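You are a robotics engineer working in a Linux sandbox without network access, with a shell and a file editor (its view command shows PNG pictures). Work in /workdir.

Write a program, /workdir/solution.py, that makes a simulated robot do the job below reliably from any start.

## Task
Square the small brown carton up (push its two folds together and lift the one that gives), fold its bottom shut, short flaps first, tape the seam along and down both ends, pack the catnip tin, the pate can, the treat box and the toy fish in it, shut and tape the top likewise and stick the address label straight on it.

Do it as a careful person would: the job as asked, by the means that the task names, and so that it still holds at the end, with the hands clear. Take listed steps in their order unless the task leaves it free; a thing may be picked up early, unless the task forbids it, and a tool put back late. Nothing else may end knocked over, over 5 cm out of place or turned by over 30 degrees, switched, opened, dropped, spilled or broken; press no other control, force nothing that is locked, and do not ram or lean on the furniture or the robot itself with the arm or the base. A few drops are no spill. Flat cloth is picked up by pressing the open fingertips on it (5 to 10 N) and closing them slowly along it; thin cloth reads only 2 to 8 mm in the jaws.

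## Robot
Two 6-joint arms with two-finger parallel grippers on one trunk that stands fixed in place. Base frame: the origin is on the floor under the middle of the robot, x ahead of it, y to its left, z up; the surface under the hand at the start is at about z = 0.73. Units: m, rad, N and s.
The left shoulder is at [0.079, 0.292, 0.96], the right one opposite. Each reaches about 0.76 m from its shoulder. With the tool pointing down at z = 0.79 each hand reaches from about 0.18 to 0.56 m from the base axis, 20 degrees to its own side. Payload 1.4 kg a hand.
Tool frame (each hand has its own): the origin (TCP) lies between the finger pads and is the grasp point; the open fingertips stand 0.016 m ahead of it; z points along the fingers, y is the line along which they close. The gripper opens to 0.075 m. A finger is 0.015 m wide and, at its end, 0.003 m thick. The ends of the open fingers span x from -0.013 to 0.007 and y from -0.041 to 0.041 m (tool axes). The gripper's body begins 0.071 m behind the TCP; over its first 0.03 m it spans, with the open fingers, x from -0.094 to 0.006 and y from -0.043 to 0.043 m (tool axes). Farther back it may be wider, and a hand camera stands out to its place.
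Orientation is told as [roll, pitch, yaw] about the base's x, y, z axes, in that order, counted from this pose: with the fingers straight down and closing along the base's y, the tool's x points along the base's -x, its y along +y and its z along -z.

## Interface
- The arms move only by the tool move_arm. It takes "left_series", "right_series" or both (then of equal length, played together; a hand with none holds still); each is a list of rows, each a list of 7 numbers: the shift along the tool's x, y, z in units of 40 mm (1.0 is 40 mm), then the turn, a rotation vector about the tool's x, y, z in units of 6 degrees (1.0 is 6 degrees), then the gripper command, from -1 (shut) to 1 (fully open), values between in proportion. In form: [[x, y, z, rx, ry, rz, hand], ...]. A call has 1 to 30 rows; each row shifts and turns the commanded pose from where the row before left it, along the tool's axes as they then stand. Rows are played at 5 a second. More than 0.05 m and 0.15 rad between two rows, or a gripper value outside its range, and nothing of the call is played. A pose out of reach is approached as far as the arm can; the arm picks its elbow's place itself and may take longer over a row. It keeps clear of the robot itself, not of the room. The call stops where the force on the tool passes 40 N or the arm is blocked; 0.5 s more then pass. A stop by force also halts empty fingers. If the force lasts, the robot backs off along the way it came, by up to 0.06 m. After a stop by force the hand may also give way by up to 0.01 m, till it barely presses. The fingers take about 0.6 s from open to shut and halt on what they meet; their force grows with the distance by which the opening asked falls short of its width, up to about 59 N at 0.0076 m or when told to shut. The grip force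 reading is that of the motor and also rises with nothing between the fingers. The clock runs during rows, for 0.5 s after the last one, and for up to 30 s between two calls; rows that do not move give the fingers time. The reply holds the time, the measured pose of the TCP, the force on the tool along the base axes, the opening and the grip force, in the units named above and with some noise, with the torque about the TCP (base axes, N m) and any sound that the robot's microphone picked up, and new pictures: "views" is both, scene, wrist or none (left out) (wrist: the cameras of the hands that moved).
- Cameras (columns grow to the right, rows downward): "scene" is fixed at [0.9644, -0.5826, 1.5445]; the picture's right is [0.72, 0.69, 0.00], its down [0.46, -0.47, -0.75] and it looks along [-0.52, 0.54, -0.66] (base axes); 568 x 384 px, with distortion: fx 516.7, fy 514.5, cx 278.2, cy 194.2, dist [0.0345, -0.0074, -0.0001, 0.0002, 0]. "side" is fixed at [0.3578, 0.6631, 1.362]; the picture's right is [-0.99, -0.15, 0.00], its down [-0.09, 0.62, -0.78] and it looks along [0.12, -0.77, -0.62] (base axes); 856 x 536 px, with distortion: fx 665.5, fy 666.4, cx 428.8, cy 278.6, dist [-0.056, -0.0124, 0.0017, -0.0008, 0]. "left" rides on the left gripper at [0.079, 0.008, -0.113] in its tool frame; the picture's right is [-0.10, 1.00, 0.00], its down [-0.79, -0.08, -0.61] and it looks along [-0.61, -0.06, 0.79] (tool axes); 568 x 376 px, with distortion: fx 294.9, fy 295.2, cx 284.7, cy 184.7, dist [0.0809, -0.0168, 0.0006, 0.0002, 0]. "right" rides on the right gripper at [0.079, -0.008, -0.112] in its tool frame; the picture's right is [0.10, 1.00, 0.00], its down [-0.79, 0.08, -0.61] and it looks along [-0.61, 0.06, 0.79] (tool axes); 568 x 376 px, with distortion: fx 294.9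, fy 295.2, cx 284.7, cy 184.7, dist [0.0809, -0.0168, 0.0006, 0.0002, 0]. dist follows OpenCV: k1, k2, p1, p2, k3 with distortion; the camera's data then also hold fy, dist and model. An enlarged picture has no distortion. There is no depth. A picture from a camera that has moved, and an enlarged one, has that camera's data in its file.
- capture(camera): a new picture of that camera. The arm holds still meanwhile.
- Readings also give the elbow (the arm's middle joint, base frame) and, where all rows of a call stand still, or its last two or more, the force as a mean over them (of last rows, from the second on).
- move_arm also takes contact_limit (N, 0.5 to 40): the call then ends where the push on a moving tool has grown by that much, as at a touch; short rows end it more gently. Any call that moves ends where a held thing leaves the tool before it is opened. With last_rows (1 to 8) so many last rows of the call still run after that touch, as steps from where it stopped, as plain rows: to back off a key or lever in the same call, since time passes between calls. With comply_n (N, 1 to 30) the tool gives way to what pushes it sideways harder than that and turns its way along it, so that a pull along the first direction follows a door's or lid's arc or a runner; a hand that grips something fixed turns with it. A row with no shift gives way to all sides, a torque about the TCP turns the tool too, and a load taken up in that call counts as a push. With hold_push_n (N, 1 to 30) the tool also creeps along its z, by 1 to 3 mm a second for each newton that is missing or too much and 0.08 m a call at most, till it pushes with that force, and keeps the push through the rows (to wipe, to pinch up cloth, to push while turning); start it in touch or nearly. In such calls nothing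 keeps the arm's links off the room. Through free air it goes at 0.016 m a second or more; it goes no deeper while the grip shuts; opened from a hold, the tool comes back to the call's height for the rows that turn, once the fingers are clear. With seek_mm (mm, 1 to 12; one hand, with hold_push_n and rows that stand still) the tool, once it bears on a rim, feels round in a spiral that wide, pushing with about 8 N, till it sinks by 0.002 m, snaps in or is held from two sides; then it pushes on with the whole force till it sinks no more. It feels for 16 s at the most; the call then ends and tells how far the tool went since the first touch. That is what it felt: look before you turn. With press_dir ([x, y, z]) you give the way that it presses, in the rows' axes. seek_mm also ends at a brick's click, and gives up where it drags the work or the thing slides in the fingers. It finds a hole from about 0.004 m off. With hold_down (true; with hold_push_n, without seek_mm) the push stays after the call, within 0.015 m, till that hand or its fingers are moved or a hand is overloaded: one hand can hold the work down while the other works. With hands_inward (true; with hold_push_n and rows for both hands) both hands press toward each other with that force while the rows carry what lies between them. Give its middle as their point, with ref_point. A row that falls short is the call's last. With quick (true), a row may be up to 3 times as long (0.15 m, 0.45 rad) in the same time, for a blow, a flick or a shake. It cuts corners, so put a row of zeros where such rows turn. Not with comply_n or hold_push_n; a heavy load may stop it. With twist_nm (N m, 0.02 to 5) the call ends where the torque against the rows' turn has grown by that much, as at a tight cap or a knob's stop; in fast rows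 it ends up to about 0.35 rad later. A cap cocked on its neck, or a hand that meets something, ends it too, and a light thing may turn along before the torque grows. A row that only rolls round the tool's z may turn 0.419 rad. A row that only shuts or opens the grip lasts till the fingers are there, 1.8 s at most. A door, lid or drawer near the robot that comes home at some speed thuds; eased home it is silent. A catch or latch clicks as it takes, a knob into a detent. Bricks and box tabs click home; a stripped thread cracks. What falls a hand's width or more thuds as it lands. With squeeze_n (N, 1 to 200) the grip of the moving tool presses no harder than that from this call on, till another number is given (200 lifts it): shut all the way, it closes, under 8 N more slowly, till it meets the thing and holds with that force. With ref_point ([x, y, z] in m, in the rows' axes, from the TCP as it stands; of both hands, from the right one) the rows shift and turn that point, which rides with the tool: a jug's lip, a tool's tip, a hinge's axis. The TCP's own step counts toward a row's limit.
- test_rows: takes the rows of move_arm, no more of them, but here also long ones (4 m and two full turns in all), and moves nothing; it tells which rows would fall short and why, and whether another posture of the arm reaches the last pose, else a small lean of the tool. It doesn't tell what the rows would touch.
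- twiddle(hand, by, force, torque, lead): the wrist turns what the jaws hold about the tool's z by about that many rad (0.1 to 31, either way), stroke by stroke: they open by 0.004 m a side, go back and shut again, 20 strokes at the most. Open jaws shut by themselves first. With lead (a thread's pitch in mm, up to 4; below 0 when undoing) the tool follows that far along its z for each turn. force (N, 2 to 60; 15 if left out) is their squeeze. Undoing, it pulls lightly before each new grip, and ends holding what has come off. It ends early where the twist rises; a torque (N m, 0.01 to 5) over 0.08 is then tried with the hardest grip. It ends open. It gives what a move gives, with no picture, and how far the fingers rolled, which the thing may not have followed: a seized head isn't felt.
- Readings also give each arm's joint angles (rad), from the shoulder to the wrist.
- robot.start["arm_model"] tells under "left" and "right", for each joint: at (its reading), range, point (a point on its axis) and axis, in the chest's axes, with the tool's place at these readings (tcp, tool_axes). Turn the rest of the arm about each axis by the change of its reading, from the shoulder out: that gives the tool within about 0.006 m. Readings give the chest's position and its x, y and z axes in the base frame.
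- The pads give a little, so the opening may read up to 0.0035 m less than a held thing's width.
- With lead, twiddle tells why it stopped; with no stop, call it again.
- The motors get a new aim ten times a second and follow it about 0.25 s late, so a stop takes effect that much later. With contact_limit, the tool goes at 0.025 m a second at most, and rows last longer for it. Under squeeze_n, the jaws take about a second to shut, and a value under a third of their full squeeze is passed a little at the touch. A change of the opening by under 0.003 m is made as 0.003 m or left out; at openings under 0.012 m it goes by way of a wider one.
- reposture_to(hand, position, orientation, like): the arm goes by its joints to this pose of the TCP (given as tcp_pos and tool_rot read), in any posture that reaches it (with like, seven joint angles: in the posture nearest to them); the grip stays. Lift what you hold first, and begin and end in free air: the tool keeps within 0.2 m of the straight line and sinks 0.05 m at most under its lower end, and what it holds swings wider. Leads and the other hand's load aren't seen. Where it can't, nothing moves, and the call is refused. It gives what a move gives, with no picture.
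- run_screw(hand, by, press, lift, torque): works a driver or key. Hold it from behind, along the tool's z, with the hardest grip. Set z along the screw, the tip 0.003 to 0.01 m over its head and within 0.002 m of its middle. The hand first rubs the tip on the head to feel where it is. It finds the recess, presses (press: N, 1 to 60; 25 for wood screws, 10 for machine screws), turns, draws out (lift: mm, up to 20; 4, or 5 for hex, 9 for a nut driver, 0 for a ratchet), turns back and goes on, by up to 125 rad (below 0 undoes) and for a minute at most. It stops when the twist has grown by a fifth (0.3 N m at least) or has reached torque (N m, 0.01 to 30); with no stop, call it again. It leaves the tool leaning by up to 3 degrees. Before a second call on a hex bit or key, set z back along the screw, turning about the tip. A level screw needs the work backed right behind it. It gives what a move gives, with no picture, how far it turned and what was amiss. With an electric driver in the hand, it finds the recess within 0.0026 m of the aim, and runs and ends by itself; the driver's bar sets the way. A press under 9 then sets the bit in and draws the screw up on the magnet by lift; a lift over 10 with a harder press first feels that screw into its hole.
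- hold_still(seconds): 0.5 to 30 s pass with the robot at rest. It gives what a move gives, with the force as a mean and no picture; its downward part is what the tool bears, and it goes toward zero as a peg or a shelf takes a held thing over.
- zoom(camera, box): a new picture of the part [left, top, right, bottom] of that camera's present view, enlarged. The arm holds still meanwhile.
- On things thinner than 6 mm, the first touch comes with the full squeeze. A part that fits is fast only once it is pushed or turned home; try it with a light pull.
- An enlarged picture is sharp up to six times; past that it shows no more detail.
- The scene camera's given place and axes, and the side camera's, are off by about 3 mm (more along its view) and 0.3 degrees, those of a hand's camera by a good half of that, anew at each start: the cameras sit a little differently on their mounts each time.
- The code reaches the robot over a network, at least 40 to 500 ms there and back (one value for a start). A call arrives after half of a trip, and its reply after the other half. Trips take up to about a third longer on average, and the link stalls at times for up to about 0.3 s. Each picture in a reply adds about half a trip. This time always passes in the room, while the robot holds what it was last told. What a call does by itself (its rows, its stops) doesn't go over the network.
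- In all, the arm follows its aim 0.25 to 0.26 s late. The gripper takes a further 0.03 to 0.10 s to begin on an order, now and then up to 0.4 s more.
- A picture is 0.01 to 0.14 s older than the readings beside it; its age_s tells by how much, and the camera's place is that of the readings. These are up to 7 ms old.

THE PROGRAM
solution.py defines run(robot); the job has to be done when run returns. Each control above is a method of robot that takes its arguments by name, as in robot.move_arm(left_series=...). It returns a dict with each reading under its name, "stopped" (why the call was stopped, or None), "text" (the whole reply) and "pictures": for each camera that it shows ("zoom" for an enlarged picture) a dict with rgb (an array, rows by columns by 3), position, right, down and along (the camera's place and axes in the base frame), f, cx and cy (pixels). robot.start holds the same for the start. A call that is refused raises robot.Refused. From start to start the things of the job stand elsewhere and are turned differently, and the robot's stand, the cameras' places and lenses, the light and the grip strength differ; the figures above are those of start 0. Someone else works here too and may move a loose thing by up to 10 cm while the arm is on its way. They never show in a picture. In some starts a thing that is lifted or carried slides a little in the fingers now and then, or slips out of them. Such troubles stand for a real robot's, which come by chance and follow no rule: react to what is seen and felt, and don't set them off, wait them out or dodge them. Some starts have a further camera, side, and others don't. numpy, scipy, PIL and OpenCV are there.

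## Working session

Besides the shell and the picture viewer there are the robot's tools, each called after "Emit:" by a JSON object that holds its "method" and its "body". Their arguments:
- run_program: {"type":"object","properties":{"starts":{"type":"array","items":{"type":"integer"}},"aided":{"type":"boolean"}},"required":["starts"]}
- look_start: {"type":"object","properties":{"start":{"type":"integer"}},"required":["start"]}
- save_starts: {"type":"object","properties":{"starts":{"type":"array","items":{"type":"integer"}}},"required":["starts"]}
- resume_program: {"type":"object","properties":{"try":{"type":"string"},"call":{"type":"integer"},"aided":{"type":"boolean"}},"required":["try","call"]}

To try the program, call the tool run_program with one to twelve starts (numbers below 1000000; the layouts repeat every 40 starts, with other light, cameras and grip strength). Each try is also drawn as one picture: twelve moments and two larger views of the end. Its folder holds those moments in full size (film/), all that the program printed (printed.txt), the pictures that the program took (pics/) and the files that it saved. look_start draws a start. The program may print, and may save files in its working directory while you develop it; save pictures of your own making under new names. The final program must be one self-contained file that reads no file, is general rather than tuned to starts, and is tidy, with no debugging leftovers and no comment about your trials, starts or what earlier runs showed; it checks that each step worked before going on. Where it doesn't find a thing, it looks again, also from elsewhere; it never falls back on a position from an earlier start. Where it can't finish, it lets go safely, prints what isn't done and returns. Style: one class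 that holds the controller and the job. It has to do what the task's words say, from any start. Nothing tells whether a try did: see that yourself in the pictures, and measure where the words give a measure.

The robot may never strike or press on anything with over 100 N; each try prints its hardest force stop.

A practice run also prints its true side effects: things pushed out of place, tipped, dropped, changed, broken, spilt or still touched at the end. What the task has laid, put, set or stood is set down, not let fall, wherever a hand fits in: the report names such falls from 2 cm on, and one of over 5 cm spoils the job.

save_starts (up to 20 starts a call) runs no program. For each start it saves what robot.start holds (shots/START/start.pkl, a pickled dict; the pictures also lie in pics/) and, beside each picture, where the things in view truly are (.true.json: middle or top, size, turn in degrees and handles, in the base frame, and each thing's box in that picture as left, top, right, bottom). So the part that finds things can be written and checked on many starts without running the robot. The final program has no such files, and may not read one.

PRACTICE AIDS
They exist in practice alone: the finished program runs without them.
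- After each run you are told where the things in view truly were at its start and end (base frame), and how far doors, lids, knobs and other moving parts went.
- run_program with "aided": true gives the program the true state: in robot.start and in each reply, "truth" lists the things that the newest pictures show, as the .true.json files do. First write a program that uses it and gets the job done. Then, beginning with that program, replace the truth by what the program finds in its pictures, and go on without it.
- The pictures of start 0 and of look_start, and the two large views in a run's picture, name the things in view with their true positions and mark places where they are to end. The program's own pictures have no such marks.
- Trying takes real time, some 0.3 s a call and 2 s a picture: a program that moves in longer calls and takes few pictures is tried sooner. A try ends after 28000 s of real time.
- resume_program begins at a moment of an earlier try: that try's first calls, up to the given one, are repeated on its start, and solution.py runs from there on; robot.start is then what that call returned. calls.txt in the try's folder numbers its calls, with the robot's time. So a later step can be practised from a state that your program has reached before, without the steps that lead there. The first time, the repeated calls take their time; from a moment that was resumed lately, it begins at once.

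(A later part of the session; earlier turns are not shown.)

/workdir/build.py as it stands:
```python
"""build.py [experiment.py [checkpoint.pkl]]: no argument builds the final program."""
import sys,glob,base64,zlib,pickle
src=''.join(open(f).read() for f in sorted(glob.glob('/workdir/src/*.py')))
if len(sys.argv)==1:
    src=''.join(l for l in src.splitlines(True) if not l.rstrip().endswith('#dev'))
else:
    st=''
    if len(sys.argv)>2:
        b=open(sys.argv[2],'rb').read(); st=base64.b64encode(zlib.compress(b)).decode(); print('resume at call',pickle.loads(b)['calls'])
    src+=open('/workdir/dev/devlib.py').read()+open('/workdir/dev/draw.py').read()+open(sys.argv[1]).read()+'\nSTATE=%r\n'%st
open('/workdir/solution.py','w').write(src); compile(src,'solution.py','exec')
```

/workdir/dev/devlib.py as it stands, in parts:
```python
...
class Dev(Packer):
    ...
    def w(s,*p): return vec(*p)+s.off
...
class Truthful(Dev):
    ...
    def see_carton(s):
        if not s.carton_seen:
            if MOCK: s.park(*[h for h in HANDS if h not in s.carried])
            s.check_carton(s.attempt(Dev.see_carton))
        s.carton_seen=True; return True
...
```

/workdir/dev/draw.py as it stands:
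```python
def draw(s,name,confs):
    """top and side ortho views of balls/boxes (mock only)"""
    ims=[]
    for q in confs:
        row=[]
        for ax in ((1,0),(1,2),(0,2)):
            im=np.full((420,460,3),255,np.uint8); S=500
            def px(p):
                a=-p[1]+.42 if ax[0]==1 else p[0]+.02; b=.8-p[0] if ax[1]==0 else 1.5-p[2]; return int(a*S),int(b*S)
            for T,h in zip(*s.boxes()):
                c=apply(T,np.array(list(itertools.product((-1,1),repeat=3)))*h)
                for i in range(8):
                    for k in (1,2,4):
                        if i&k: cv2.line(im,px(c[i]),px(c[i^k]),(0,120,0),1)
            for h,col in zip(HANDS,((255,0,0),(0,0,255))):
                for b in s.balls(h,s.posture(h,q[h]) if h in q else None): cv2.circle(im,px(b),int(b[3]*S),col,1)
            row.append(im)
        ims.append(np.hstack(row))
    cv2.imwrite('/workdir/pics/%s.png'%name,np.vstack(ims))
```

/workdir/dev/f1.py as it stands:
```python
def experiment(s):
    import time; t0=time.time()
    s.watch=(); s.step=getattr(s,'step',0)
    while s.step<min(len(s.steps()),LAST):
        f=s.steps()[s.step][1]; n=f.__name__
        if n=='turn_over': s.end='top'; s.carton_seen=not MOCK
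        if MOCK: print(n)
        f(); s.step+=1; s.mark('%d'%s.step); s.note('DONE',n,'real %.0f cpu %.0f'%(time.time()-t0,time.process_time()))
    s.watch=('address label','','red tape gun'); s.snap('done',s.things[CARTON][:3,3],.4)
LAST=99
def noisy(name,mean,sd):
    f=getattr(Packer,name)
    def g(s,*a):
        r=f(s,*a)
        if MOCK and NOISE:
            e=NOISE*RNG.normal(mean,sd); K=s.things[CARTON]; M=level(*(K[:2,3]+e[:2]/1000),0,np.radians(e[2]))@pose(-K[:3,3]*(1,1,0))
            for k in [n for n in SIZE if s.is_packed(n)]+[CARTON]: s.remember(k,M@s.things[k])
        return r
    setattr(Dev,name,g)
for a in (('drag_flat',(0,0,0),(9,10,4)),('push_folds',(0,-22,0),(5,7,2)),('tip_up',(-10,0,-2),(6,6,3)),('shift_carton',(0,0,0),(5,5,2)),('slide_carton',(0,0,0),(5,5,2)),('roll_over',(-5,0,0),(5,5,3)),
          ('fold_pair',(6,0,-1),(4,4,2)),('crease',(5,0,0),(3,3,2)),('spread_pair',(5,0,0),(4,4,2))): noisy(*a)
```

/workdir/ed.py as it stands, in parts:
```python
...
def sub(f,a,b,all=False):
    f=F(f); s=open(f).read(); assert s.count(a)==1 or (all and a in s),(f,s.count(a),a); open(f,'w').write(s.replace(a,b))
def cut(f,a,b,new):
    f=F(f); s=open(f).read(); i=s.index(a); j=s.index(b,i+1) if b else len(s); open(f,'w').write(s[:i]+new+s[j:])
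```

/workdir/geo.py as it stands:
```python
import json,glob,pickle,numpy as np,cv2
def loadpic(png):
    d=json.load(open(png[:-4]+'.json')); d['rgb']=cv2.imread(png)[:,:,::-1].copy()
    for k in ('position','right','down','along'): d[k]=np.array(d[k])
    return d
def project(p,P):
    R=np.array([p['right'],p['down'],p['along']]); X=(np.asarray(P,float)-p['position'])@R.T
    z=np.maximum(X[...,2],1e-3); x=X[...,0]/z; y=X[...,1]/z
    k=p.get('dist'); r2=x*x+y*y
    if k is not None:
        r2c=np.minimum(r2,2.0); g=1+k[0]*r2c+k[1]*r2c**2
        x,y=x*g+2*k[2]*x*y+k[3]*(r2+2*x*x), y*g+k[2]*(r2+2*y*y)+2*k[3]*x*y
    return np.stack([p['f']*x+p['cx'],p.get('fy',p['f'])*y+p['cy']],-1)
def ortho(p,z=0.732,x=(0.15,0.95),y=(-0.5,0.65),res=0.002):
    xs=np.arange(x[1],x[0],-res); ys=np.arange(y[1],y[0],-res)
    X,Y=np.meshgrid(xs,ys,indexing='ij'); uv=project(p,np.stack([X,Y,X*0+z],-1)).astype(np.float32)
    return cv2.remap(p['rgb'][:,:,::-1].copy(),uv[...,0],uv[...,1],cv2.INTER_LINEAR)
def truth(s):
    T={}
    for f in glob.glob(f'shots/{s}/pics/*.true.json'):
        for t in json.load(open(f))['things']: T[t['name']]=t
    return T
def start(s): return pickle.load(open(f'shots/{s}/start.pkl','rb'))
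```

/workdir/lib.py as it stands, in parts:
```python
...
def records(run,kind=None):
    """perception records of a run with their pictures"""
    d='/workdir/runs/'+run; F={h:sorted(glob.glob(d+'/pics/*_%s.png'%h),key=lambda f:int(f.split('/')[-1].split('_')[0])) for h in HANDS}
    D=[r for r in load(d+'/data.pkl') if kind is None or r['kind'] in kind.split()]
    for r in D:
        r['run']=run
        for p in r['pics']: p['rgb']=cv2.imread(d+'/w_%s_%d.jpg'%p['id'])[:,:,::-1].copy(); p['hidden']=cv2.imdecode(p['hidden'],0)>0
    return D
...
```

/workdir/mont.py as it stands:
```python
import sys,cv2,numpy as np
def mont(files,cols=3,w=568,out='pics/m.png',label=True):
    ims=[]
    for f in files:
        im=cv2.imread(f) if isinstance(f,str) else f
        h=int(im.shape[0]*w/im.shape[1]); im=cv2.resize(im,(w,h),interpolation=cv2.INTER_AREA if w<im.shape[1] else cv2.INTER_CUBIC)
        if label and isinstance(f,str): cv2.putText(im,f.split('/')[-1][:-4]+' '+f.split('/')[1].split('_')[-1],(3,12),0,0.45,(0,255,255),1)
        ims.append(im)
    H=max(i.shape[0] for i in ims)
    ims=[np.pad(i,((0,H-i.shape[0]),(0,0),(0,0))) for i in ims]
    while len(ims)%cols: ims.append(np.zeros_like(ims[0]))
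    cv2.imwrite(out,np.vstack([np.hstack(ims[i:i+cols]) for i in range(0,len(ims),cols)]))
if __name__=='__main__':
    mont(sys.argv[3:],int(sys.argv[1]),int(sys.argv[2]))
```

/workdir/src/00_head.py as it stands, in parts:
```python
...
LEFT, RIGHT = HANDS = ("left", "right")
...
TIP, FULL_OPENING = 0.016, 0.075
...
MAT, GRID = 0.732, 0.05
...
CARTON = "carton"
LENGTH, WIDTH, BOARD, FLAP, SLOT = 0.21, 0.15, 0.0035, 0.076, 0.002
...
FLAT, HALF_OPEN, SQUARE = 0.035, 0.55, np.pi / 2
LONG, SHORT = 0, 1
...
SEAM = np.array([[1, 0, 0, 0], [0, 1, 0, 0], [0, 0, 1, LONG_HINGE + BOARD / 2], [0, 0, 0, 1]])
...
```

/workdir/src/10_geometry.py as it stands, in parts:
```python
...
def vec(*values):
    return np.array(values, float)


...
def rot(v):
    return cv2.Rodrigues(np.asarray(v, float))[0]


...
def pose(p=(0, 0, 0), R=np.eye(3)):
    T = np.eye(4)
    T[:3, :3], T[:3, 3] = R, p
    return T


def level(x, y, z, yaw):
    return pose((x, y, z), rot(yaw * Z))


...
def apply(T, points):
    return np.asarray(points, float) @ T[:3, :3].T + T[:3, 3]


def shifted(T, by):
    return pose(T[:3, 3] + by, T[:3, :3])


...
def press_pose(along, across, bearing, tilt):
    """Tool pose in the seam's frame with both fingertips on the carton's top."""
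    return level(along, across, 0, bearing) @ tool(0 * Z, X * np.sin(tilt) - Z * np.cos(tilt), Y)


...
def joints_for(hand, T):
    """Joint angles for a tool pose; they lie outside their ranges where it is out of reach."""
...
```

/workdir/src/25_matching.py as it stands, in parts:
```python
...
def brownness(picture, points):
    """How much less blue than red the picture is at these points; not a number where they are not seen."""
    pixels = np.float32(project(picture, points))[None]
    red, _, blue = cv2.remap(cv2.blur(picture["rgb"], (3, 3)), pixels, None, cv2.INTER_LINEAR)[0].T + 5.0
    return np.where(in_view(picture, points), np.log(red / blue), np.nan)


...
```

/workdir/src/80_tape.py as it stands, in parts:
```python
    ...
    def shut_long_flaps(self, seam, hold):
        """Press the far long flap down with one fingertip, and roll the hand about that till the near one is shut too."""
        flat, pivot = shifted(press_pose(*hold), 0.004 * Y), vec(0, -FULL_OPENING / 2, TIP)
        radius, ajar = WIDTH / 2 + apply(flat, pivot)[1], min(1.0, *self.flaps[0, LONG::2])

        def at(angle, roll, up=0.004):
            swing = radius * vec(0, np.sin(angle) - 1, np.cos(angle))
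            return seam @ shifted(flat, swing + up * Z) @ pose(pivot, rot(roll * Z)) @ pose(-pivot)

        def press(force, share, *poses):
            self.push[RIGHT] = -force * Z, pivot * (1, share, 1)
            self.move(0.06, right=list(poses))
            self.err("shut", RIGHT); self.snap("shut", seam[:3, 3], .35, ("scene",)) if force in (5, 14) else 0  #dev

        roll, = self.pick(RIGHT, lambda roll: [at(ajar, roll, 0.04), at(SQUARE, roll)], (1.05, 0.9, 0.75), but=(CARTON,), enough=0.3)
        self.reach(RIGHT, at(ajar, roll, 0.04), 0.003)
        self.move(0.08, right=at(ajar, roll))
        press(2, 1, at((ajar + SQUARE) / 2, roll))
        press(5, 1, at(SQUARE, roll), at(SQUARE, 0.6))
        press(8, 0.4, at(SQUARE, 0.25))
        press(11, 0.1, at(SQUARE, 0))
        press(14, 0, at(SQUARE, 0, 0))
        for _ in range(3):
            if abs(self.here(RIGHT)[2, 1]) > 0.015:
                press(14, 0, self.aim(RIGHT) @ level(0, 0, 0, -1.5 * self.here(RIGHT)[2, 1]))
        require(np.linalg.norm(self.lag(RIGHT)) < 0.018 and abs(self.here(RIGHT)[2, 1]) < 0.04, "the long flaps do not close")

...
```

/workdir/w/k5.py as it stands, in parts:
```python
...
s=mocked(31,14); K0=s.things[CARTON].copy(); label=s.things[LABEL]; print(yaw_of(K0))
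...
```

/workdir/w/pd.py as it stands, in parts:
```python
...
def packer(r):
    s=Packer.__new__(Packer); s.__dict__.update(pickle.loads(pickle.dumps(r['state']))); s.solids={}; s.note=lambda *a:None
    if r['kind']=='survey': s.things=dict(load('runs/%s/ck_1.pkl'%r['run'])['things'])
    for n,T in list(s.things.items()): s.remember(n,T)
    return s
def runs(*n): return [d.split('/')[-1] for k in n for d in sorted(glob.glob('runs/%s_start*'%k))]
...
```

```bash
cd /workdir && cat mock.py | head -120; cat dev/devlib.py | head -150
```

```text
"""Kinematic stand-in for smoke tests: python3 mock.py [start]"""
import sys,os,runpy,copy
from kin import *
import geo
class Mock:
    class Refused(Exception): pass
    def __init__(s,n):
        s.start=geo.start(n); L=geo.pickle.load(open('/workdir/w/layouts.pkl','rb'))[n]; s.start['layout']=L; s.truth=list(L['truth'].values()); s.start['truth']=s.truth
        s.T={h:read_pose(s.start,h) for h in SIDES}; s.g={h:1 for h in SIDES}; s.t=0; s.n=0
    def reply(s,pics=()):
        s.n+=1
        r={'stopped':None,'text':'','time':s.t,'truth':s.truth,'pictures':{c:dict(s.start['pictures'][c if c!='zoom' else 'scene']) for c in pics}}
        for h in SIDES:
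            T=s.T[h]; q=ik(h,T); g=SIGN[h]
            r.update({h+'_tcp_pos':T[:3,3].tolist(),h+'_tool_rot':Rotation.from_matrix(T[:3,:3]@DOWN).as_euler('xyz').tolist(),h+'_contact_force':[0,0,0],h+'_torque':[0,0,0],h+'_opening':(s.g[h]+1)*.0375,h+'_grasp_force':0,h+'_joint angles':[-g*q[0],q[1],0,q[2],q[3],np.pi/2+g*q[4],-g*q[5]]})
        return r
    def move_arm(s,left_series=None,right_series=None,views=None,**k):
        if left_series and right_series: assert len(left_series)==len(right_series)
        for h,S in zip(SIDES,(left_series,right_series)):
            if S is None: continue
            assert 1<=len(S)<=30; worst=9
            for r in S:
                r=np.array(r); m=3 if k.get('quick') else 1
                assert np.linalg.norm(r[:3])*.04<=.05*m and np.linalg.norm(r[3:6])*np.radians(6)<=.15*m and abs(r[6])<=1,r
                s.T[h]=s.T[h]@pose(r[:3]*.04,rot(r[3:6]*np.radians(6))); s.g[h]=r[6]
                q=ik(h,s.T[h])
                if margin(q)<worst: worst,wq,wp=margin(q),q,s.T[h][:3,3]
            if worst<0: print('  mock: call',s.n+1,h,'out of range',wq.round(2),wp.round(3))
        s.t+=len(left_series or right_series)*.2+.7
        return s.reply([h for h,S in zip(SIDES,(left_series,right_series)) if S and views in('wrist','both')]+(['scene'] if views in('scene','both') else []))
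    def reposture_to(s,hand,position,orientation,**k): s.T[hand]=pose(position,Rotation.from_euler("xyz",orientation).as_matrix()@DOWN); return s.reply()
    def hold_still(s,seconds): s.t+=seconds; return s.reply()
    def capture(s,camera): return {'pictures':s.reply([camera])['pictures'],'truth':s.truth}
    def zoom(s,camera,box): return {'pictures':s.reply(['zoom'])['pictures'],'truth':s.truth}
if __name__=='__main__':
    m=Mock(int(sys.argv[1]) if len(sys.argv)>1 else 0); d='/tmp/mock'+''.join(sys.argv[1:2]); os.makedirs(d,exist_ok=True); os.chdir(d)
    G=runpy.run_path('/workdir/solution.py'); G.get('Packer',Mock).fit_arms=lambda s,x: setattr(s,'grid_shift',np.zeros(3))
    if G.get('STATE'): m.T=G['pickle'].loads(G['zlib'].decompress(G['base64'].b64decode(G['STATE'])))['command']
    G['run'](m); print('mock ok',m.n,'calls',round(m.t),'s')


import pickle, base64, zlib, traceback
np.set_printoptions(precision=3, suppress=True, linewidth=220)
import os; MOCK=os.getcwd().startswith('/tmp/mock')
PATIENCE=7; Trouble=RuntimeError; NOISE=float(os.environ.get("NOISE",0)); RNG=np.random.default_rng(int(os.environ.get("SEED",0))+sum(map(ord,os.getcwd())))
DATA=[]; QUIET=False
class Tap:
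    """Counts calls, logs them, keeps the newest truth."""
    def __init__(s, robot): s.r=robot; s.start=robot.start; s.Refused=robot.Refused; s.n=0; s.truth={}; s.log=[]; s.owner=None; s.t=0; s.shots=dict.fromkeys(HANDS,0); s.cartons={}
    def __getattr__(s, name):
        def f(**k):
            r=getattr(s.r,name)(**k); s.n+=1; s.t=r.get('time',s.t)
            if r.get('pictures'):
                for t in r.get('truth') or []: s.truth[t['name']]=dict(t,call=s.n)
                for h in HANDS: s.shots[h]+=h in r['pictures']
                C={t['name'].replace('small brown carton','').strip():t for t in r.get('truth') or []}
                if sum(k.endswith(('flap','wall')) for k in C)>=4: s.cartons,s.carton_call=C,s.n
            o=s.owner
            if 'time' in r: s.log.append(dict(n=s.n,r={a:b for a,b in r.items() if a not in('pictures','truth')},cmd=dict(o.command),goal=dict(o.goal),drift=dict(o.drift),moved=[h for h in HANDS if h+'_series' in k]))
            odd=[l for l in r.get('text','').split('\n') if not l.startswith(('time','stops so far','left_','right_','chest','left joints allow','right joints allow','heard: rip')) and 'of its own' not in l and l.strip()]
            if odd and name!='capture': o.note('TEXT',' | '.join(odd)[:400])
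            return r
        return f
class Dev(Packer):
    def __init__(s, robot):
        s.out=open('notes.txt','w'); tap=Tap(robot); tap.owner=s
        if STATE:
            s.__dict__.update(pickle.loads(zlib.decompress(base64.b64decode(STATE)))); s.robot=tap; tap.n=s.calls; s.reply=s.reply if MOCK else robot.start
        else: Packer.__init__(s,tap)
    def note(s,*a):
        a=[[round(float(y),2) if isinstance(y,float) else y for y in x] if isinstance(x,(list,tuple)) else x for x in a]
        print('[%d %.0fs]'%(s.robot.n,s.robot.t),*[round(float(x),4) if isinstance(x,float) else x for x in a],file=s.out,flush=True)
        if MOCK and a and isinstance(a[0],str) and a[0] in('near','RANGE','pick','travel','TROUBLE'): print(' ',s.robot.n,*a)
    def mark(s,name):
        s.reply=s.robot.hold_still(seconds=0.5); s.calls=s.robot.n
        d={k:v for k,v in s.__dict__.items() if k not in('robot','out')}; d['pictures']=[]; d['lens']={h:{k:v for k,v in p.items() if k not in('rgb','layers')} for h,p in s.lens.items()}
        pickle.dump(d,open('ck_%s.pkl'%name,'wb'))
    def w(s,*p): return vec(*p)+s.off
    def record(s,kind,arg,pics):
        meta=[dict({k:v for k,v in p.items() if k not in('rgb','layers')},hidden=cv2.imencode('.png',p['hidden'].astype(np.uint8))[1]) for p in pics]
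        for p in pics: cv2.imwrite('w_%s_%d.jpg'%p['id'],p['rgb'][:,:,::-1],[cv2.IMWRITE_JPEG_QUALITY,96,cv2.IMWRITE_JPEG_SAMPLING_FACTOR,cv2.IMWRITE_JPEG_SAMPLING_FACTOR_444])
        DATA.append(dict(kind=kind,arg=arg,pics=meta,n=s.robot.n,state=pickle.loads(pickle.dumps({k:getattr(s,k,None) for k in('things','shear','flaps','carried','front','side','end','step','mount')})),here={h:s.here(h) for h in HANDS}))
    def snap(s,name,at=None,size=0.5,cams=('scene','side')):
        cams=[c for c in (cams if len(cams)>1 else ('side','scene')) if c in s.robot.start['pictures']][:len(cams)]
        for c in cams:
            if at is None: p=s.robot.capture(camera=c)['pictures'][c]
            else:
                if not hasattr(s,'fixed'): s.fixed={}
                if c not in s.fixed:
                    p=s.robot.capture(camera=c)['pictures'][c]; s.fixed[c]=dict(p,pose=stated_pose(p),rgb=None,shape=p['rgb'].shape)
                p=s.fixed[c]; u,v=project(p,vec(*at)); H,W=p['shape'][:2]; r=min(W/2,p['f']*size/2/np.linalg.norm(p['pose'][:3,3]-at))
                u=np.clip(u,r,W-r); v=np.clip(v,r*H/W,H-r*H/W)
                p=s.robot.zoom(camera=c,box=[int(u-r),int(v-r*H/W),int(u+r),int(v+r*H/W)])['pictures']['zoom']
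            cv2.imwrite('s%04d_%s_%s.jpg'%(s.robot.n,name,c),p['rgb'][:,:,::-1])
        s.tell(name,len(cams))
    def tell(s,name,back=2):
        T={k:t for k,t in s.robot.truth.items() if t['call']>s.robot.n-back}; o=[]
        for k,t in sorted(T.items()):
            k=k.replace('small brown carton','').strip()
            if 'now' in t: o.append('%s=%.0f'%(''.join(x[0] for x in k.split()[:2]),t['now']))
            elif k in getattr(s,'watch',('','red tape gun')) or k not in('','red tape gun','inside','catnip tin','pate can','treat box','toy fish','address label','label feeder'): o.append('%s%s y%s t%s'%(k,t.get('centre'),t.get('yaw'),t.get('tilt')))
        s.note('SNAP',name,' '.join(o))
    def jaws(s,h): return .05 if MOCK else Packer.jaws(s,h)
    def here(s,h): return s.aim(h) if MOCK else Packer.here(s,h)
    def troubled(s,c):
        s.note('TROUBLE',c,' < '.join(x.split()[-1] for x in re.findall(r'line \d+, in \w+',traceback.format_exc())[::-1])); s.snap('trouble',(.45,.05,.85),.8,('scene',))
        s.troubles=getattr(s,'troubles',0)+('not where it was' not in c and 'not in the hand' not in c)
        if s.troubles>=PATIENCE: raise KeyError('too much trouble')
    def send(s,tracks,*a,**o):
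        W={}
        for h in tracks:
            q=min(tracks[h],key=joint_margin)
            if joint_margin(q)<0: s.note('RANGE',h,q.round(2))
        if MOCK and hasattr(s,'solids'):
            for i in range(len(next(iter(tracks.values())))):
                A={h:s.balls(h,tracks[h][i] if h in tracks else None) for h in HANDS}
                W['arms']=min(W.get('arms',1),gap_between(*A.values()))
                for h in tracks:
                    for k,b in s.solids.items():
                        if k!='carton': W[h+' '+k]=min(W.get(h+' '+k,1),ball_gaps(A[h][12:HAND_BALLS] if k=='table' or k in GRIPPED or s.label_hold else A[h],stacked(b)).min())
            W={k:round(v*1000) for k,v in W.items() if v<.001}
            if W: s.note('near',W)
        return Packer.send(s,tracks,*a,**o)
    def keep(s,name,p): pickle.dump(p,open('p_%s.pkl'%name,'wb')); return p
    def err(s,name,*hands):
        for h in hands:
            A,B=s.here(h),s.aim(h); s.note(name,h,'tip',apply(A,TIP*Z),'err mm',((apply(A,TIP*Z)-apply(B,TIP*Z))*1000).round(1),'deg',np.degrees(rotvec(A[:3,:3]@B[:3,:3].T)).round(1),'F',s.reply[h+'_contact_force'],'open',s.reply[h+'_opening'])
def run(robot):
    s=Truthful(robot)
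    try: experiment(s)
    except Exception:
        s.note('FAIL',' < '.join(re.findall(r'line \d+, in \w+',traceback.format_exc())[::-1]),traceback.format_exc().strip().split('\n')[-1]); s.err('end',*HANDS); s.snap('end',(.45,.05,.85),.8)
        if MOCK: print(traceback.format_exc()[-900:])
    s.note('END'); pickle.dump(s.robot.log,open('log.pkl','wb')); pickle.dump(DATA,open('data.pkl','wb'))
def truths(s,since,key=None):
    get=lambda:{k.replace('small brown carton','').strip():t for k,t in s.robot.truth.items() if t['call']>since}
    if (key not in get()) if key else sum(k.endswith(('flap','wall')) for k in get())<4: s.robot.capture(camera='scene')
    return get()
def carton_truth(s,T):
    th=[t['now'] if k!='back wall' else 180-t['now'] for k,t in T.items() if k.endswith('wall')]; th=np.radians(th[0] if th else 90); c,n,t=np.cos(th),np.sin(th),.00175
    W=dict(front=vec(0,0,0),left=vec(.105-.075*c+t*n,.075*n+t*(1+c),0),right=vec(-.105-.075*c-t*n,.075*n+t*(1-c),0),back=vec(-.15*c,.15*n+2*t,0)); m=sum(W.values())/4; P=[];Q=[]
    for k,e in T.items():
        a=(k or 'front wall').split()
        if a[-1]=='wall': P.append(W[a[0]]-m); Q.append(e['centre'])
        if a[-1]=='flap': P.append(W[a[0]]-m+Z*(1 if a[1]=='top' else -1)*(.0507 if a[0] in('front','back') else .047)); Q.append(e['pivot'])
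    P,Q=np.array(P),np.array(Q); R=Rotation.align_vectors(Q-Q.mean(0),P-P.mean(0))[0].as_matrix()
    K=pose(s.w(*(Q.mean(0)-R@P.mean(0))),R); A={k.replace('small brown carton ',''):t for k,t in s.robot.truth.items()}
    F=np.radians([[A.get('%s %s flap'%(a,e),{}).get('now',0) for a in ('front','left','back','right')] for e in ('top','bottom')])
    if s.end=='bottom': K,F=K@pose(R=rot(np.pi*Y)),F[::-1,[0,3,2,1]]
    else: th=np.pi-th; F[1]=np.pi/2
    old=s.things.get(CARTON,pose(R=np.stack([-Y,Z,-X],1)))
    if (K[2,1]<0 if th<.3 else np.trace(K[:3,:2].T@old[:3,:2])<0): K,F=K@level(0,0,0,np.pi),np.roll(F,2,axis=1)
    return K,th,F
def thing_truth(s,name,t):
    yaw=np.radians(t['yaw'])
    if name==GUN: return level(*s.w(*t['handles'][0]),yaw)
    if name==FEEDER: return level(*s.w(*t['centre']),yaw+np.pi/2)@inverse(ON_FEEDER)
    old=yaw_of(s.things[name]) if name in s.things else 0
    return level(*s.w(*t['centre'][:2],t['foot_top_z'][0]),old if name in ROUND else yaw if name==FISH else old+wrap(yaw+np.pi/2-old,np.pi))
KEY={GUN:'red tape gun',FEEDER:LABEL}
class Truthful(Dev):
    """perception drives; in aided runs it is compared with the truth and overruled where it is far off"""
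    def attempt(s,f,*a):
        n=s.robot.n
        if MOCK: return None
        if 'truth' not in s.robot.start: return f(s,*a) and None
        try: f(s,*a)
        except Trouble as e: s.note('BAD',str(e))
        return n
    def check(s,name,n):
        if n is None: return
        k=KEY.get(name,name); T=truths(s,n,k)
        if k not in T: return s.note('no truth',name)
        G=thing_truth(s,name,T[k]); P=s.things.get(name,np.eye(4)); d,a=apart(G,P); bad=d>.006 or a>.1
        for r in DATA:
            if r['n']>n: r.setdefault('truth',{}).setdefault(name,G)
        if bad or d>.003 or a>.04: s.note('BAD' if bad else 'off',name,((P-G)[:3,3]*1000).round(),round(np.degrees(a),1),'tilt',T[k]['tilt'])
        if bad:
            s.remember(name,G)
            if name==FEEDER: s.remember(LABEL,G@ON_FEEDER)
    def check_carton(s,n):
        if n is None: return
        if not MOCK and s.robot.carton_call<getattr(s,'touched',0): return s.note('no truth')
        K,th,F=carton_truth(s,truths(s,n) if MOCK else s.robot.cartons); P=s.things.get(CARTON,np.eye(4)); d,a=apart(K,P); e=max(d/.006,a/.05,abs(th-s.shear)/.09,abs(F-s.flaps)[0].max()/.14*(K[2,2]>.5))
        for r in DATA:
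            if r['n']>n: r.setdefault('truth',{}).setdefault(CARTON,(K,th,F))
        if e>.5: s.note('BAD' if e>1 else 'off','carton',K[:3,3],'yaw %.0f up %.2f shear %.0f'%(np.degrees(yaw_of(K)),K[2,2],np.degrees(th)),np.degrees(F).round().astype(int).ravel())
        if e>1: s.shear,s.flaps=th,F; s.remember(CARTON,K)
        s.carton_seen=True
```

```bash
cd /workdir && cat lib.py | head -40; cat r; cat > /tmp/a.py <<'E'
from lib import *
np.set_printoptions(precision=2,suppress=True)
for x,y,yaw in ((.4,.04,.55),(.4,.05,.4),(.45,.05,.28),(.48,0.05,.4)):
  seam=level(x,y,MAT+.0507+.076,yaw)@SEAM
  for z in (0,-.074):
    for hold in ((.055,0,.8,.8),(.055,0,.96,.95),(.055,0,1.22,.95)):
        flat,pivot=shifted(press_pose(*hold),.004*Y),vec(0,-FULL_OPENING/2,TIP)
        radius=WIDTH/2+apply(flat,pivot)[1]
        def at(angle,roll,up=.004):
            swing=radius*vec(0,np.sin(angle)-1,np.cos(angle))
            return shifted(seam,z*Z)@shifted(flat,swing+up*Z)@pose(pivot,rot(roll*Z))@pose(-pivot)
        print((x,y,yaw),z,hold[2:],'pivot',apply(flat,pivot)*1000,[ (joints_for(RIGHT,at(SQUARE,r))[3:]) for r in (0,.4,.75)], 'other tip up',[round(1000*(apply(at(SQUARE,r),pivot*(1,-1,1))-apply(at(SQUARE,r),pivot))[2]) for r in (.4,.75,1.05)])
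E
./r /tmp/a.py; grep -h "pick tape" runs/07*/notes.txt runs/069*/notes.txt | cut -d']' -f2- | sed 's/pick tape [-0-9.]* //' | sort | uniq -c | sort -rn
```

```text
import glob,pickle,os,sys
exec(''.join(open(f).read() for f in sorted(glob.glob('/workdir/src/*.py'))))
from mont import mont
np.set_printoptions(precision=3,suppress=True,linewidth=220)
Trouble=RuntimeError
def load(f): return pickle.load(open(f,'rb'))
def plane_view(p,origin,u,v,size,res,tick=0.01):
    """picture of the plane origin+a*u+b*v (a right, b up), with tick marks"""
    a=np.arange(size[0],size[1],res); b=np.arange(size[3],size[2],-res)
    P=vec(*origin)+a[None,:,None]*vec(*u)+b[:,None,None]*vec(*v); uv=project(p,P).astype(np.float32)
    im=cv2.remap(p['rgb'][:,:,::-1].copy(),uv[...,0],uv[...,1],cv2.INTER_CUBIC)
    if tick:
        for i in np.arange(np.ceil(size[0]/tick),size[1]/tick):
            for j in np.arange(np.ceil(size[2]/tick),size[3]/tick):
                c=(int(round((i*tick-size[0])/res)),int(round((size[3]-j*tick)/res))); cv2.circle(im,c,1 if (i%5 or j%5) else 3,(255,0,0),-1)
                if i%5==0 and j%5==0: cv2.putText(im,'%d,%d'%(round(i*tick*1000),round(j*tick*1000)),(c[0]+3,c[1]-3),0,.4,(255,255,255),1)
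    return im
def loadpng(f):
    import json
    p=json.load(open(f[:-4]+'.json')); p['rgb']=cv2.imread(f)[:,:,::-1].copy(); p['pose']=stated_pose(p); return p
def records(run,kind=None):
    """perception records of a run with their pictures"""
    d='/workdir/runs/'+run; F={h:sorted(glob.glob(d+'/pics/*_%s.png'%h),key=lambda f:int(f.split('/')[-1].split('_')[0])) for h in HANDS}
    D=[r for r in load(d+'/data.pkl') if kind is None or r['kind'] in kind.split()]
    for r in D:
        r['run']=run
        for p in r['pics']: p['rgb']=cv2.imread(d+'/w_%s_%d.jpg'%p['id'])[:,:,::-1].copy(); p['hidden']=cv2.imdecode(p['hidden'],0)>0
    return D
def drawn(p,sets,at=None,r=90,size=360):
    """crop round `at` with sets of faces drawn"""
    c=project(p,np.vstack([f[0] for f in sets[0]]).mean(0) if at is None else at); k=size/(2*r); M=np.array([[k,0,size/2-k*c[0]],[0,k,size/2-k*c[1]]])
    im=p['rgb'][:,:,::-1].copy(); im[p['hidden']]//=2; im=cv2.warpAffine(im,M,(size,size),flags=cv2.INTER_CUBIC)
    for faces,col in zip(sets,((255,0,255),(0,255,0),(255,255,0))):
        if not faces: continue
        P=probes(faces,.006)[0]
        for uv in project(p,P[~covered(p['pose'][:3,3],P,faces)]): cv2.circle(im,tuple(np.clip(M@np.r_[uv,1],-9,999).round().astype(int)),0,col,-1)
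    return im
#!/bin/sh
cd /workdir; PYTHONPATH=/workdir:$PYTHONPATH exec python3 "$@"
(0.4, 0.04, 0.55) 0 (0.8, 0.8) pivot [ 81.9  -22.13   0.  ] [array([ 0.46,  0.48, -0.53]), array([ 0.55,  0.5 , -0.15]), array([0.62, 0.51, 0.17])] other tip up [21, 37, 47]
(0.4, 0.04, 0.55) 0 (0.96, 0.95) pivot [ 85.72 -17.51   0.  ] [array([ 0.35,  0.71, -0.66]), array([ 0.45,  0.72, -0.27]), array([0.52, 0.73, 0.06])] other tip up [24, 42, 53]
(0.4, 0.04, 0.55) 0 (1.22, 0.95) pivot [90.22 -8.89  0.  ] [array([ 0.76,  0.87, -1.01]), array([ 0.87,  0.87, -0.61]), array([ 1.  ,  0.87, -0.27])] other tip up [24, 42, 53]
(0.4, 0.04, 0.55) -0.074 (0.8, 0.8) pivot [ 81.9  -22.13   0.  ] [array([ 0.21,  0.48, -0.53]), array([ 0.3 ,  0.5 , -0.15]), array([0.36, 0.51, 0.17])] other tip up [21, 37, 47]
(0.4, 0.04, 0.55) -0.074 (0.96, 0.95) pivot [ 85.72 -17.51   0.  ] [array([ 0.11,  0.71, -0.66]), array([ 0.2 ,  0.72, -0.27]), array([0.28, 0.73, 0.06])] other tip up [24, 42, 53]
(0.4, 0.04, 0.55) -0.074 (1.22, 0.95) pivot [90.22 -8.89  0.  ] [array([ 0.51,  0.87, -1.01]), array([ 0.62,  0.87, -0.61]), array([ 0.72,  0.87, -0.27])] other tip up [24, 42, 53]
(0.4, 0.05, 0.4) 0 (0.8, 0.8) pivot [ 81.9  -22.13   0.  ] [array([ 0.38,  0.37, -0.38]), array([ 0.45,  0.39, -0.01]), array([0.51, 0.41, 0.32])] other tip up [21, 37, 47]
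(0.4, 0.05, 0.4) 0 (0.96, 0.95) pivot [ 85.72 -17.51   0.  ] [array([ 0.21,  0.59, -0.49]), array([ 0.29,  0.6 , -0.11]), array([0.36, 0.62, 0.21])] other tip up [24, 42, 53]
(0.4, 0.05, 0.4) 0 (1.22, 0.95) pivot [90.22 -8.89  0.  ] [array([ 0.51,  0.78, -0.79]), array([ 0.62,  0.79, -0.4 ]), array([ 0.71,  0.8 , -0.07])] other tip up [24, 42, 53]
(0.4, 0.05, 0.4) -0.074 (0.8, 0.8) pivot [ 81.9  -22.13   0.  ] [array([ 0.12,  0.37, -0.38]), array([ 0.2 ,  0.39, -0.01]), array([0.26, 0.41, 0.32])] other tip up [21, 37, 47]
(0.4, 0.05, 0.4) -0.074 (0.96, 0.95) pivot [ 85.72 -17.51   0.  ] [array([-0.04,  0.59, -0.49]), array([ 0.05,  0.6 , -0.11]), array([0.12, 0.62, 0.21])] other tip up [24, 42, 53]
(0.4, 0.05, 0.4) -0.074 (1.22, 0.95) pivot [90.22 -8.89  0.  ] [array([ 0.27,  0.78, -0.79]), array([ 0.37,  0.79, -0.4 ]), array([ 0.46,  0.8 , -0.07])] other tip up [24, 42, 53]
(0.45, 0.05, 0.28) 0 (0.8, 0.8) pivot [ 81.9  -22.13   0.  ] [array([ 0.43,  0.33, -0.33]), array([0.52, 0.34, 0.04]), array([0.58, 0.37, 0.37])] other tip up [21, 37, 47]
(0.45, 0.05, 0.28) 0 (0.96, 0.95) pivot [ 85.72 -17.51   0.  ] [array([ 0.24,  0.54, -0.44]), array([ 0.33,  0.55, -0.06]), array([0.4 , 0.57, 0.27])] other tip up [24, 42, 53]
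(0.45, 0.05, 0.28) 0 (1.22, 0.95) pivot [90.22 -8.89  0.  ] [array([ 0.53,  0.74, -0.72]), array([ 0.66,  0.75, -0.33]), array([0.78, 0.76, 0.  ])] other tip up [24, 42, 53]
(0.45, 0.05, 0.28) -0.074 (0.8, 0.8) pivot [ 81.9  -22.13   0.  ] [array([ 0.19,  0.33, -0.33]), array([0.27, 0.34, 0.04]), array([0.33, 0.37, 0.37])] other tip up [21, 37, 47]
(0.45, 0.05, 0.28) -0.074 (0.96, 0.95) pivot [ 85.72 -17.51   0.  ] [array([ 0.  ,  0.54, -0.44]), array([ 0.09,  0.55, -0.06]), array([0.16, 0.57, 0.27])] other tip up [24, 42, 53]
(0.45, 0.05, 0.28) -0.074 (1.22, 0.95) pivot [90.22 -8.89  0.  ] [array([ 0.29,  0.74, -0.72]), array([ 0.41,  0.75, -0.33]), array([0.51, 0.76, 0.  ])] other tip up [24, 42, 53]
(0.48, 0.05, 0.4) 0 (0.8, 0.8) pivot [ 81.9  -22.13   0.  ] [array([ 0.61,  0.43, -0.46]), array([ 0.75,  0.45, -0.08]), array([0.93, 0.46, 0.24])] other tip up [21, 37, 47]
(0.48, 0.05, 0.4) 0 (0.96, 0.95) pivot [ 85.72 -17.51   0.  ] [array([ 0.45,  0.65, -0.57]), array([ 0.58,  0.66, -0.19]), array([0.71, 0.67, 0.14])] other tip up [24, 42, 53]
(0.48, 0.05, 0.4) 0 (1.22, 0.95) pivot [90.22 -8.89  0.  ] [array([ 0.92,  0.83, -0.89]), array([ 1.36,  0.83, -0.5 ]), array([ 1.5 ,  0.84, -0.16])] other tip up [24, 42, 53]
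(0.48, 0.05, 0.4) -0.074 (0.8, 0.8) pivot [ 81.9  -22.13   0.  ] [array([ 0.36,  0.43, -0.46]), array([ 0.47,  0.45, -0.08]), array([0.57, 0.46, 0.24])] other tip up [21, 37, 47]
(0.48, 0.05, 0.4) -0.074 (0.96, 0.95) pivot [ 85.72 -17.51   0.  ] [array([ 0.22,  0.65, -0.57]), array([ 0.33,  0.66, -0.19]), array([0.43, 0.67, 0.14])] other tip up [24, 42, 53]
(0.48, 0.05, 0.4) -0.074 (1.22, 0.95) pivot [90.22 -8.89  0.  ] [array([ 0.63,  0.83, -0.89]), array([ 0.83,  0.83, -0.5 ]), array([ 1.24,  0.84, -0.16])] other tip up [24, 42, 53]
     52  [0.06, 0, 1.1, 0.95] [0, -0.06, 1.3, 0.95]
     11  [0.06, 0, 1.22, 0.95] [0, -0.06, 1.3, 0.95]
```

```bash
cd /workdir && cat ed.py && cat > /tmp/e.py <<'E'
from ed import *
cut('80','        flat, pivot = shifted(press_pose(*hold)','        def press(force','''        pivot, (*_, bearing, tilt) = vec(0, -FULL_OPENING / 2, 0), hold
        x, y, _ = apply(level(*hold[:2], 0, bearing), pivot)
        radius, ajar = WIDTH / 2 + y + 0.004, min(1.0, *self.flaps[0, LONG::2])

        def at(angle, roll, up=0.004):
            on_flap = press_pose(x, radius * np.sin(angle) - WIDTH / 2, bearing - 0.4 * roll, tilt)
            return seam @ shifted(on_flap, (radius * np.cos(angle) + up) * Z) @ level(0, 0, 0, roll) @ pose(-pivot)

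''')
sub('80',"-force * Z, pivot * (1, share, 1)","-force * Z, share * pivot + TIP * Z")
E
./r /tmp/e.py; grep -n "def tool" -A8 src/10_geometry.py; python3 build.py dev/f1.py && NOISE=1 sh mockall.sh 4 31 26 39 6 13 29 11 25 15 2>&1 | grep -v -E "travel left room -0.00|near \{'arms"; grep -h "pick right" /tmp/mock_{4,31,26,39,6,13,29,11,25,15}.txt | grep -E "\[(1.05|0.9|0.75)\]"
```

```text
"""from ed import *: sub(file, old, new), cut(file, from_text, to_text, new)"""
import glob
def F(f): return f if '/' in f else glob.glob('/workdir/src/%s*.py'%f)[0]
def sub(f,a,b,all=False):
    f=F(f); s=open(f).read(); assert s.count(a)==1 or (all and a in s),(f,s.count(a),a); open(f,'w').write(s.replace(a,b))
def cut(f,a,b,new):
    f=F(f); s=open(f).read(); i=s.index(a); j=s.index(b,i+1) if b else len(s); open(f,'w').write(s[:i]+new+s[j:])
71:def tool(tip, along, closing):
72-    """Tool pose with the fingertips at `tip`, the fingers `along` and the jaws `closing`."""
73-    z = unit(along)
74-    x = unit(np.cross(closing, z))
75-    return pose(tip - TIP * z, np.stack([x, np.cross(z, x), z], 1))
76-
77-
78-def pad_on(hand, point, across, tilt, lean, opening):
79-    """Tool pose with the end of the outer finger's pad on `point`, for two hands that face each other.
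31 stick_label  TROUBLE the carton stands in the way of the label take_label < lay_label < achieve
  219 pick right 1 [1.05]
  510 pick right 1 [1.05]
  196 pick right 1 [1.05]
  495 pick right 1 [1.05]
  223 pick right 0.68 [1.05]
  511 pick right 0.8 [1.05]
  190 pick right 1 [1.05]
  491 pick right 1 [1.05]
  201 pick right 0.9 [1.05]
  489 pick right 1 [1.05]
  176 pick right 1 [1.05]
  448 pick right 1 [1.05]
  186 pick right 1 [1.05]
  467 pick right 1 [1.05]
  203 pick right 1 [1.05]
  493 pick right 1 [1.05]
  205 pick right 1 [1.05]
  478 pick right 1 [1.05]
  215 pick right 1 [1.05]
  529 pick right 1 [1.05]
```

```bash
cd /workdir && cat w/pd.py; grep -n "def brownness" -A14 src/2*.py; cat > w/t1.py <<'E'
from lib import *
from w.pd import *
import collections
for run in runs('069')+runs('070'):
    out=[]
    try: R=records(run,'carton')
    except Exception as e: continue
    for i,r in enumerate(R[:-1]):
        st=R[i+1]['state']; K=st['things'][CARTON]; 
        s0=r['state']
        if s0['flaps'][0,LONG::2].min()<1.2 or s0['step'] not in (7,12) : continue
        p=packer(r); p.views=lambda: r['pics']; p.carton_seen=False
        try: p.see_carton()
        except Exception as e: out.append('%d:X'%r['n']); continue
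        seam,along=p.things[CARTON]@SEAM,np.linspace(-.09,.09,10)
        spots=apply(seam,[(x,y,0) for y in (-0.012,0.012,-0.052,0.052) for x in along])
        S=[]
        for pic in r['pics']:
            m,b=brownness(pic,spots).reshape(2,2,-1); S.append(abs(m-np.fmax(*b))>.08)
        out.append('%d:%s=%.2f'%(r['n'],[round(float(s.mean()),2) for s in S],np.any(S,axis=0).mean()))
    print(run,*out,flush=True)
E
timeout 550 ./r w/t1.py
```

```text
from lib import *
import os
def packer(r):
    s=Packer.__new__(Packer); s.__dict__.update(pickle.loads(pickle.dumps(r['state']))); s.solids={}; s.note=lambda *a:None
    if r['kind']=='survey': s.things=dict(load('runs/%s/ck_1.pkl'%r['run'])['things'])
    for n,T in list(s.things.items()): s.remember(n,T)
    return s
def runs(*n): return [d.split('/')[-1] for k in n for d in sorted(glob.glob('runs/%s_start*'%k))]
def cases(run,kinds='survey see find carton'):
    for r in records(run,kinds):
        for n,T in r.get('truth',{}).items():
            if r['kind'] in('see','find') and n!=r['arg']: continue
            f=carton_looks(*T) if n==CARTON else posed(T,looks_of(n))
            if n==CARTON and T[0][2,3]>.87: continue
            P=best_views(r['pics'],f,4) if r['kind']!='find' else r['pics'][-1:]
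            if r['kind']=='find' and len(r['pics'])>1: continue
            yield r,n,T,f,P
src/25_matching.py:104:def brownness(picture, points):
src/25_matching.py-105-    """How much less blue than red the picture is at these points; not a number where they are not seen."""
src/25_matching.py-106-    pixels = np.float32(project(picture, points))[None]
src/25_matching.py-107-    red, _, blue = cv2.remap(cv2.blur(picture["rgb"], (3, 3)), pixels, None, cv2.INTER_LINEAR)[0].T + 5.0
src/25_matching.py-108-    return np.where(in_view(picture, points), np.log(red / blue), np.nan)
src/25_matching.py-109-
src/25_matching.py-110-
src/25_matching.py-111-def covered(eye, points, faces):
src/25_matching.py-112-    """Which points have one of the faces between them and the eye."""
src/25_matching.py-113-    hidden, sights = np.zeros(len(points), bool), points - eye
src/25_matching.py-114-    for corners, *_ in faces:
src/25_matching.py-115-        sides = np.cross(corners - eye, np.roll(corners, -1, 0) - eye)
src/25_matching.py-116-        normal = unit(sides.sum(0))
src/25_matching.py-117-        depth = normal @ (corners[0] - eye)
src/25_matching.py-118-        hidden |= (sights @ sides.T * depth > 0).all(1) & (sights @ normal * np.sign(depth) > abs(depth) + 0.001)
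069_start24 360:X 698:X
069_start28 407:X
069_start30 353:X 711:X
069_start32 374:X 376:X 446:X 809:X
069_start34 329:X 685:X
069_start36 357:X 698:X
069_start37 354:X 755:X
069_start38 351:X 704:X
069_start60 389:X 793:X
069_start61 383:X
069_start63 361:X 700:X
069_start79 372:X
070_start101 388:X 732:X
070_start106 363:X 374:X 427:X 429:X 499:X 501:X 571:X 573:X 644:X 646:X
070_start119 364:X 740:X
070_start135 402:X 792:X
070_start151 476:X
070_start44
070_start49 349:X 683:X
070_start51 377:X 747:X
070_start57 330:X 703:X
070_start65 366:X 708:X
070_start68 334:X 665:X
070_start81
```

```bash
cd /workdir && sed -i 's/p=packer(r); p.views/p=packer(r); p.record=lambda *a:0; p.views/; s/out.append(.%d:X.%r\[.n.\])/out.append("%d:X %r"%(r["n"],e))/' w/t1.py && timeout 550 ./r w/t1.py | cut -c1-300
```

```text
069_start24 360:[1.0, 1.0]=1.00 698:[1.0, 1.0]=1.00
069_start28 407:[1.0, 1.0]=1.00
069_start30 353:[1.0, 1.0]=1.00 711:[0.8, 1.0]=1.00
069_start32 374:[1.0, 1.0]=1.00 376:[1.0, 1.0]=1.00 446:[1.0, 1.0]=1.00 809:[1.0, 1.0]=1.00
069_start34 329:[0.9, 1.0]=1.00 685:[0.5, 1.0]=1.00
069_start36 357:[1.0, 1.0]=1.00 698:[1.0, 1.0]=1.00
069_start37 354:[1.0, 1.0]=1.00 755:[1.0, 1.0]=1.00
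069_start38 351:[1.0, 1.0]=1.00 704:[1.0, 1.0]=1.00
069_start60 389:[1.0, 1.0]=1.00 793:[1.0, 1.0]=1.00
069_start61 383:[0.9, 1.0]=1.00
069_start63 361:[1.0, 1.0]=1.00 700:[1.0, 1.0]=1.00
069_start79 372:[1.0, 1.0]=1.00
070_start101 388:[0.85, 1.0]=1.00 732:[0.5, 1.0]=1.00
070_start106 363:[0.25, 0.15]=0.25 374:[0.15]=0.15 427:[0.85, 0.85]=1.00 429:[0.85, 0.85]=1.00 499:[0.85, 0.8]=1.00 501:[0.85, 0.8]=1.00 571:[0.85, 0.7]=0.95 573:[0.85, 0.7]=0.95 644:[0.9, 0.6]=0.95 646:[0.85, 0.6]=0.95
070_start119 364:[1.0, 1.0]=1.00 740:[1.0, 1.0]=1.00
070_start135 402:[1.0, 1.0]=1.00 792:[1.0, 1.0]=1.00
070_start151 476:[1.0, 0.25]=1.00
070_start44
070_start49 349:[1.0, 1.0]=1.00 683:[1.0, 1.0]=1.00
070_start51 377:[1.0, 1.0]=1.00 747:[1.0, 1.0]=1.00
070_start57 330:[0.7, 1.0]=1.00 703:[0.4, 1.0]=1.00
070_start65 366:[1.0, 1.0]=1.00 708:[1.0, 1.0]=1.00
070_start68 334:[0.75, 1.0]=1.00 665:[0.35, 1.0]=1.00
070_start81
```

```bash
cd /workdir && python3 build.py dev/f1.py && cp -r src dev/src_071
```

```text
(no output)
```

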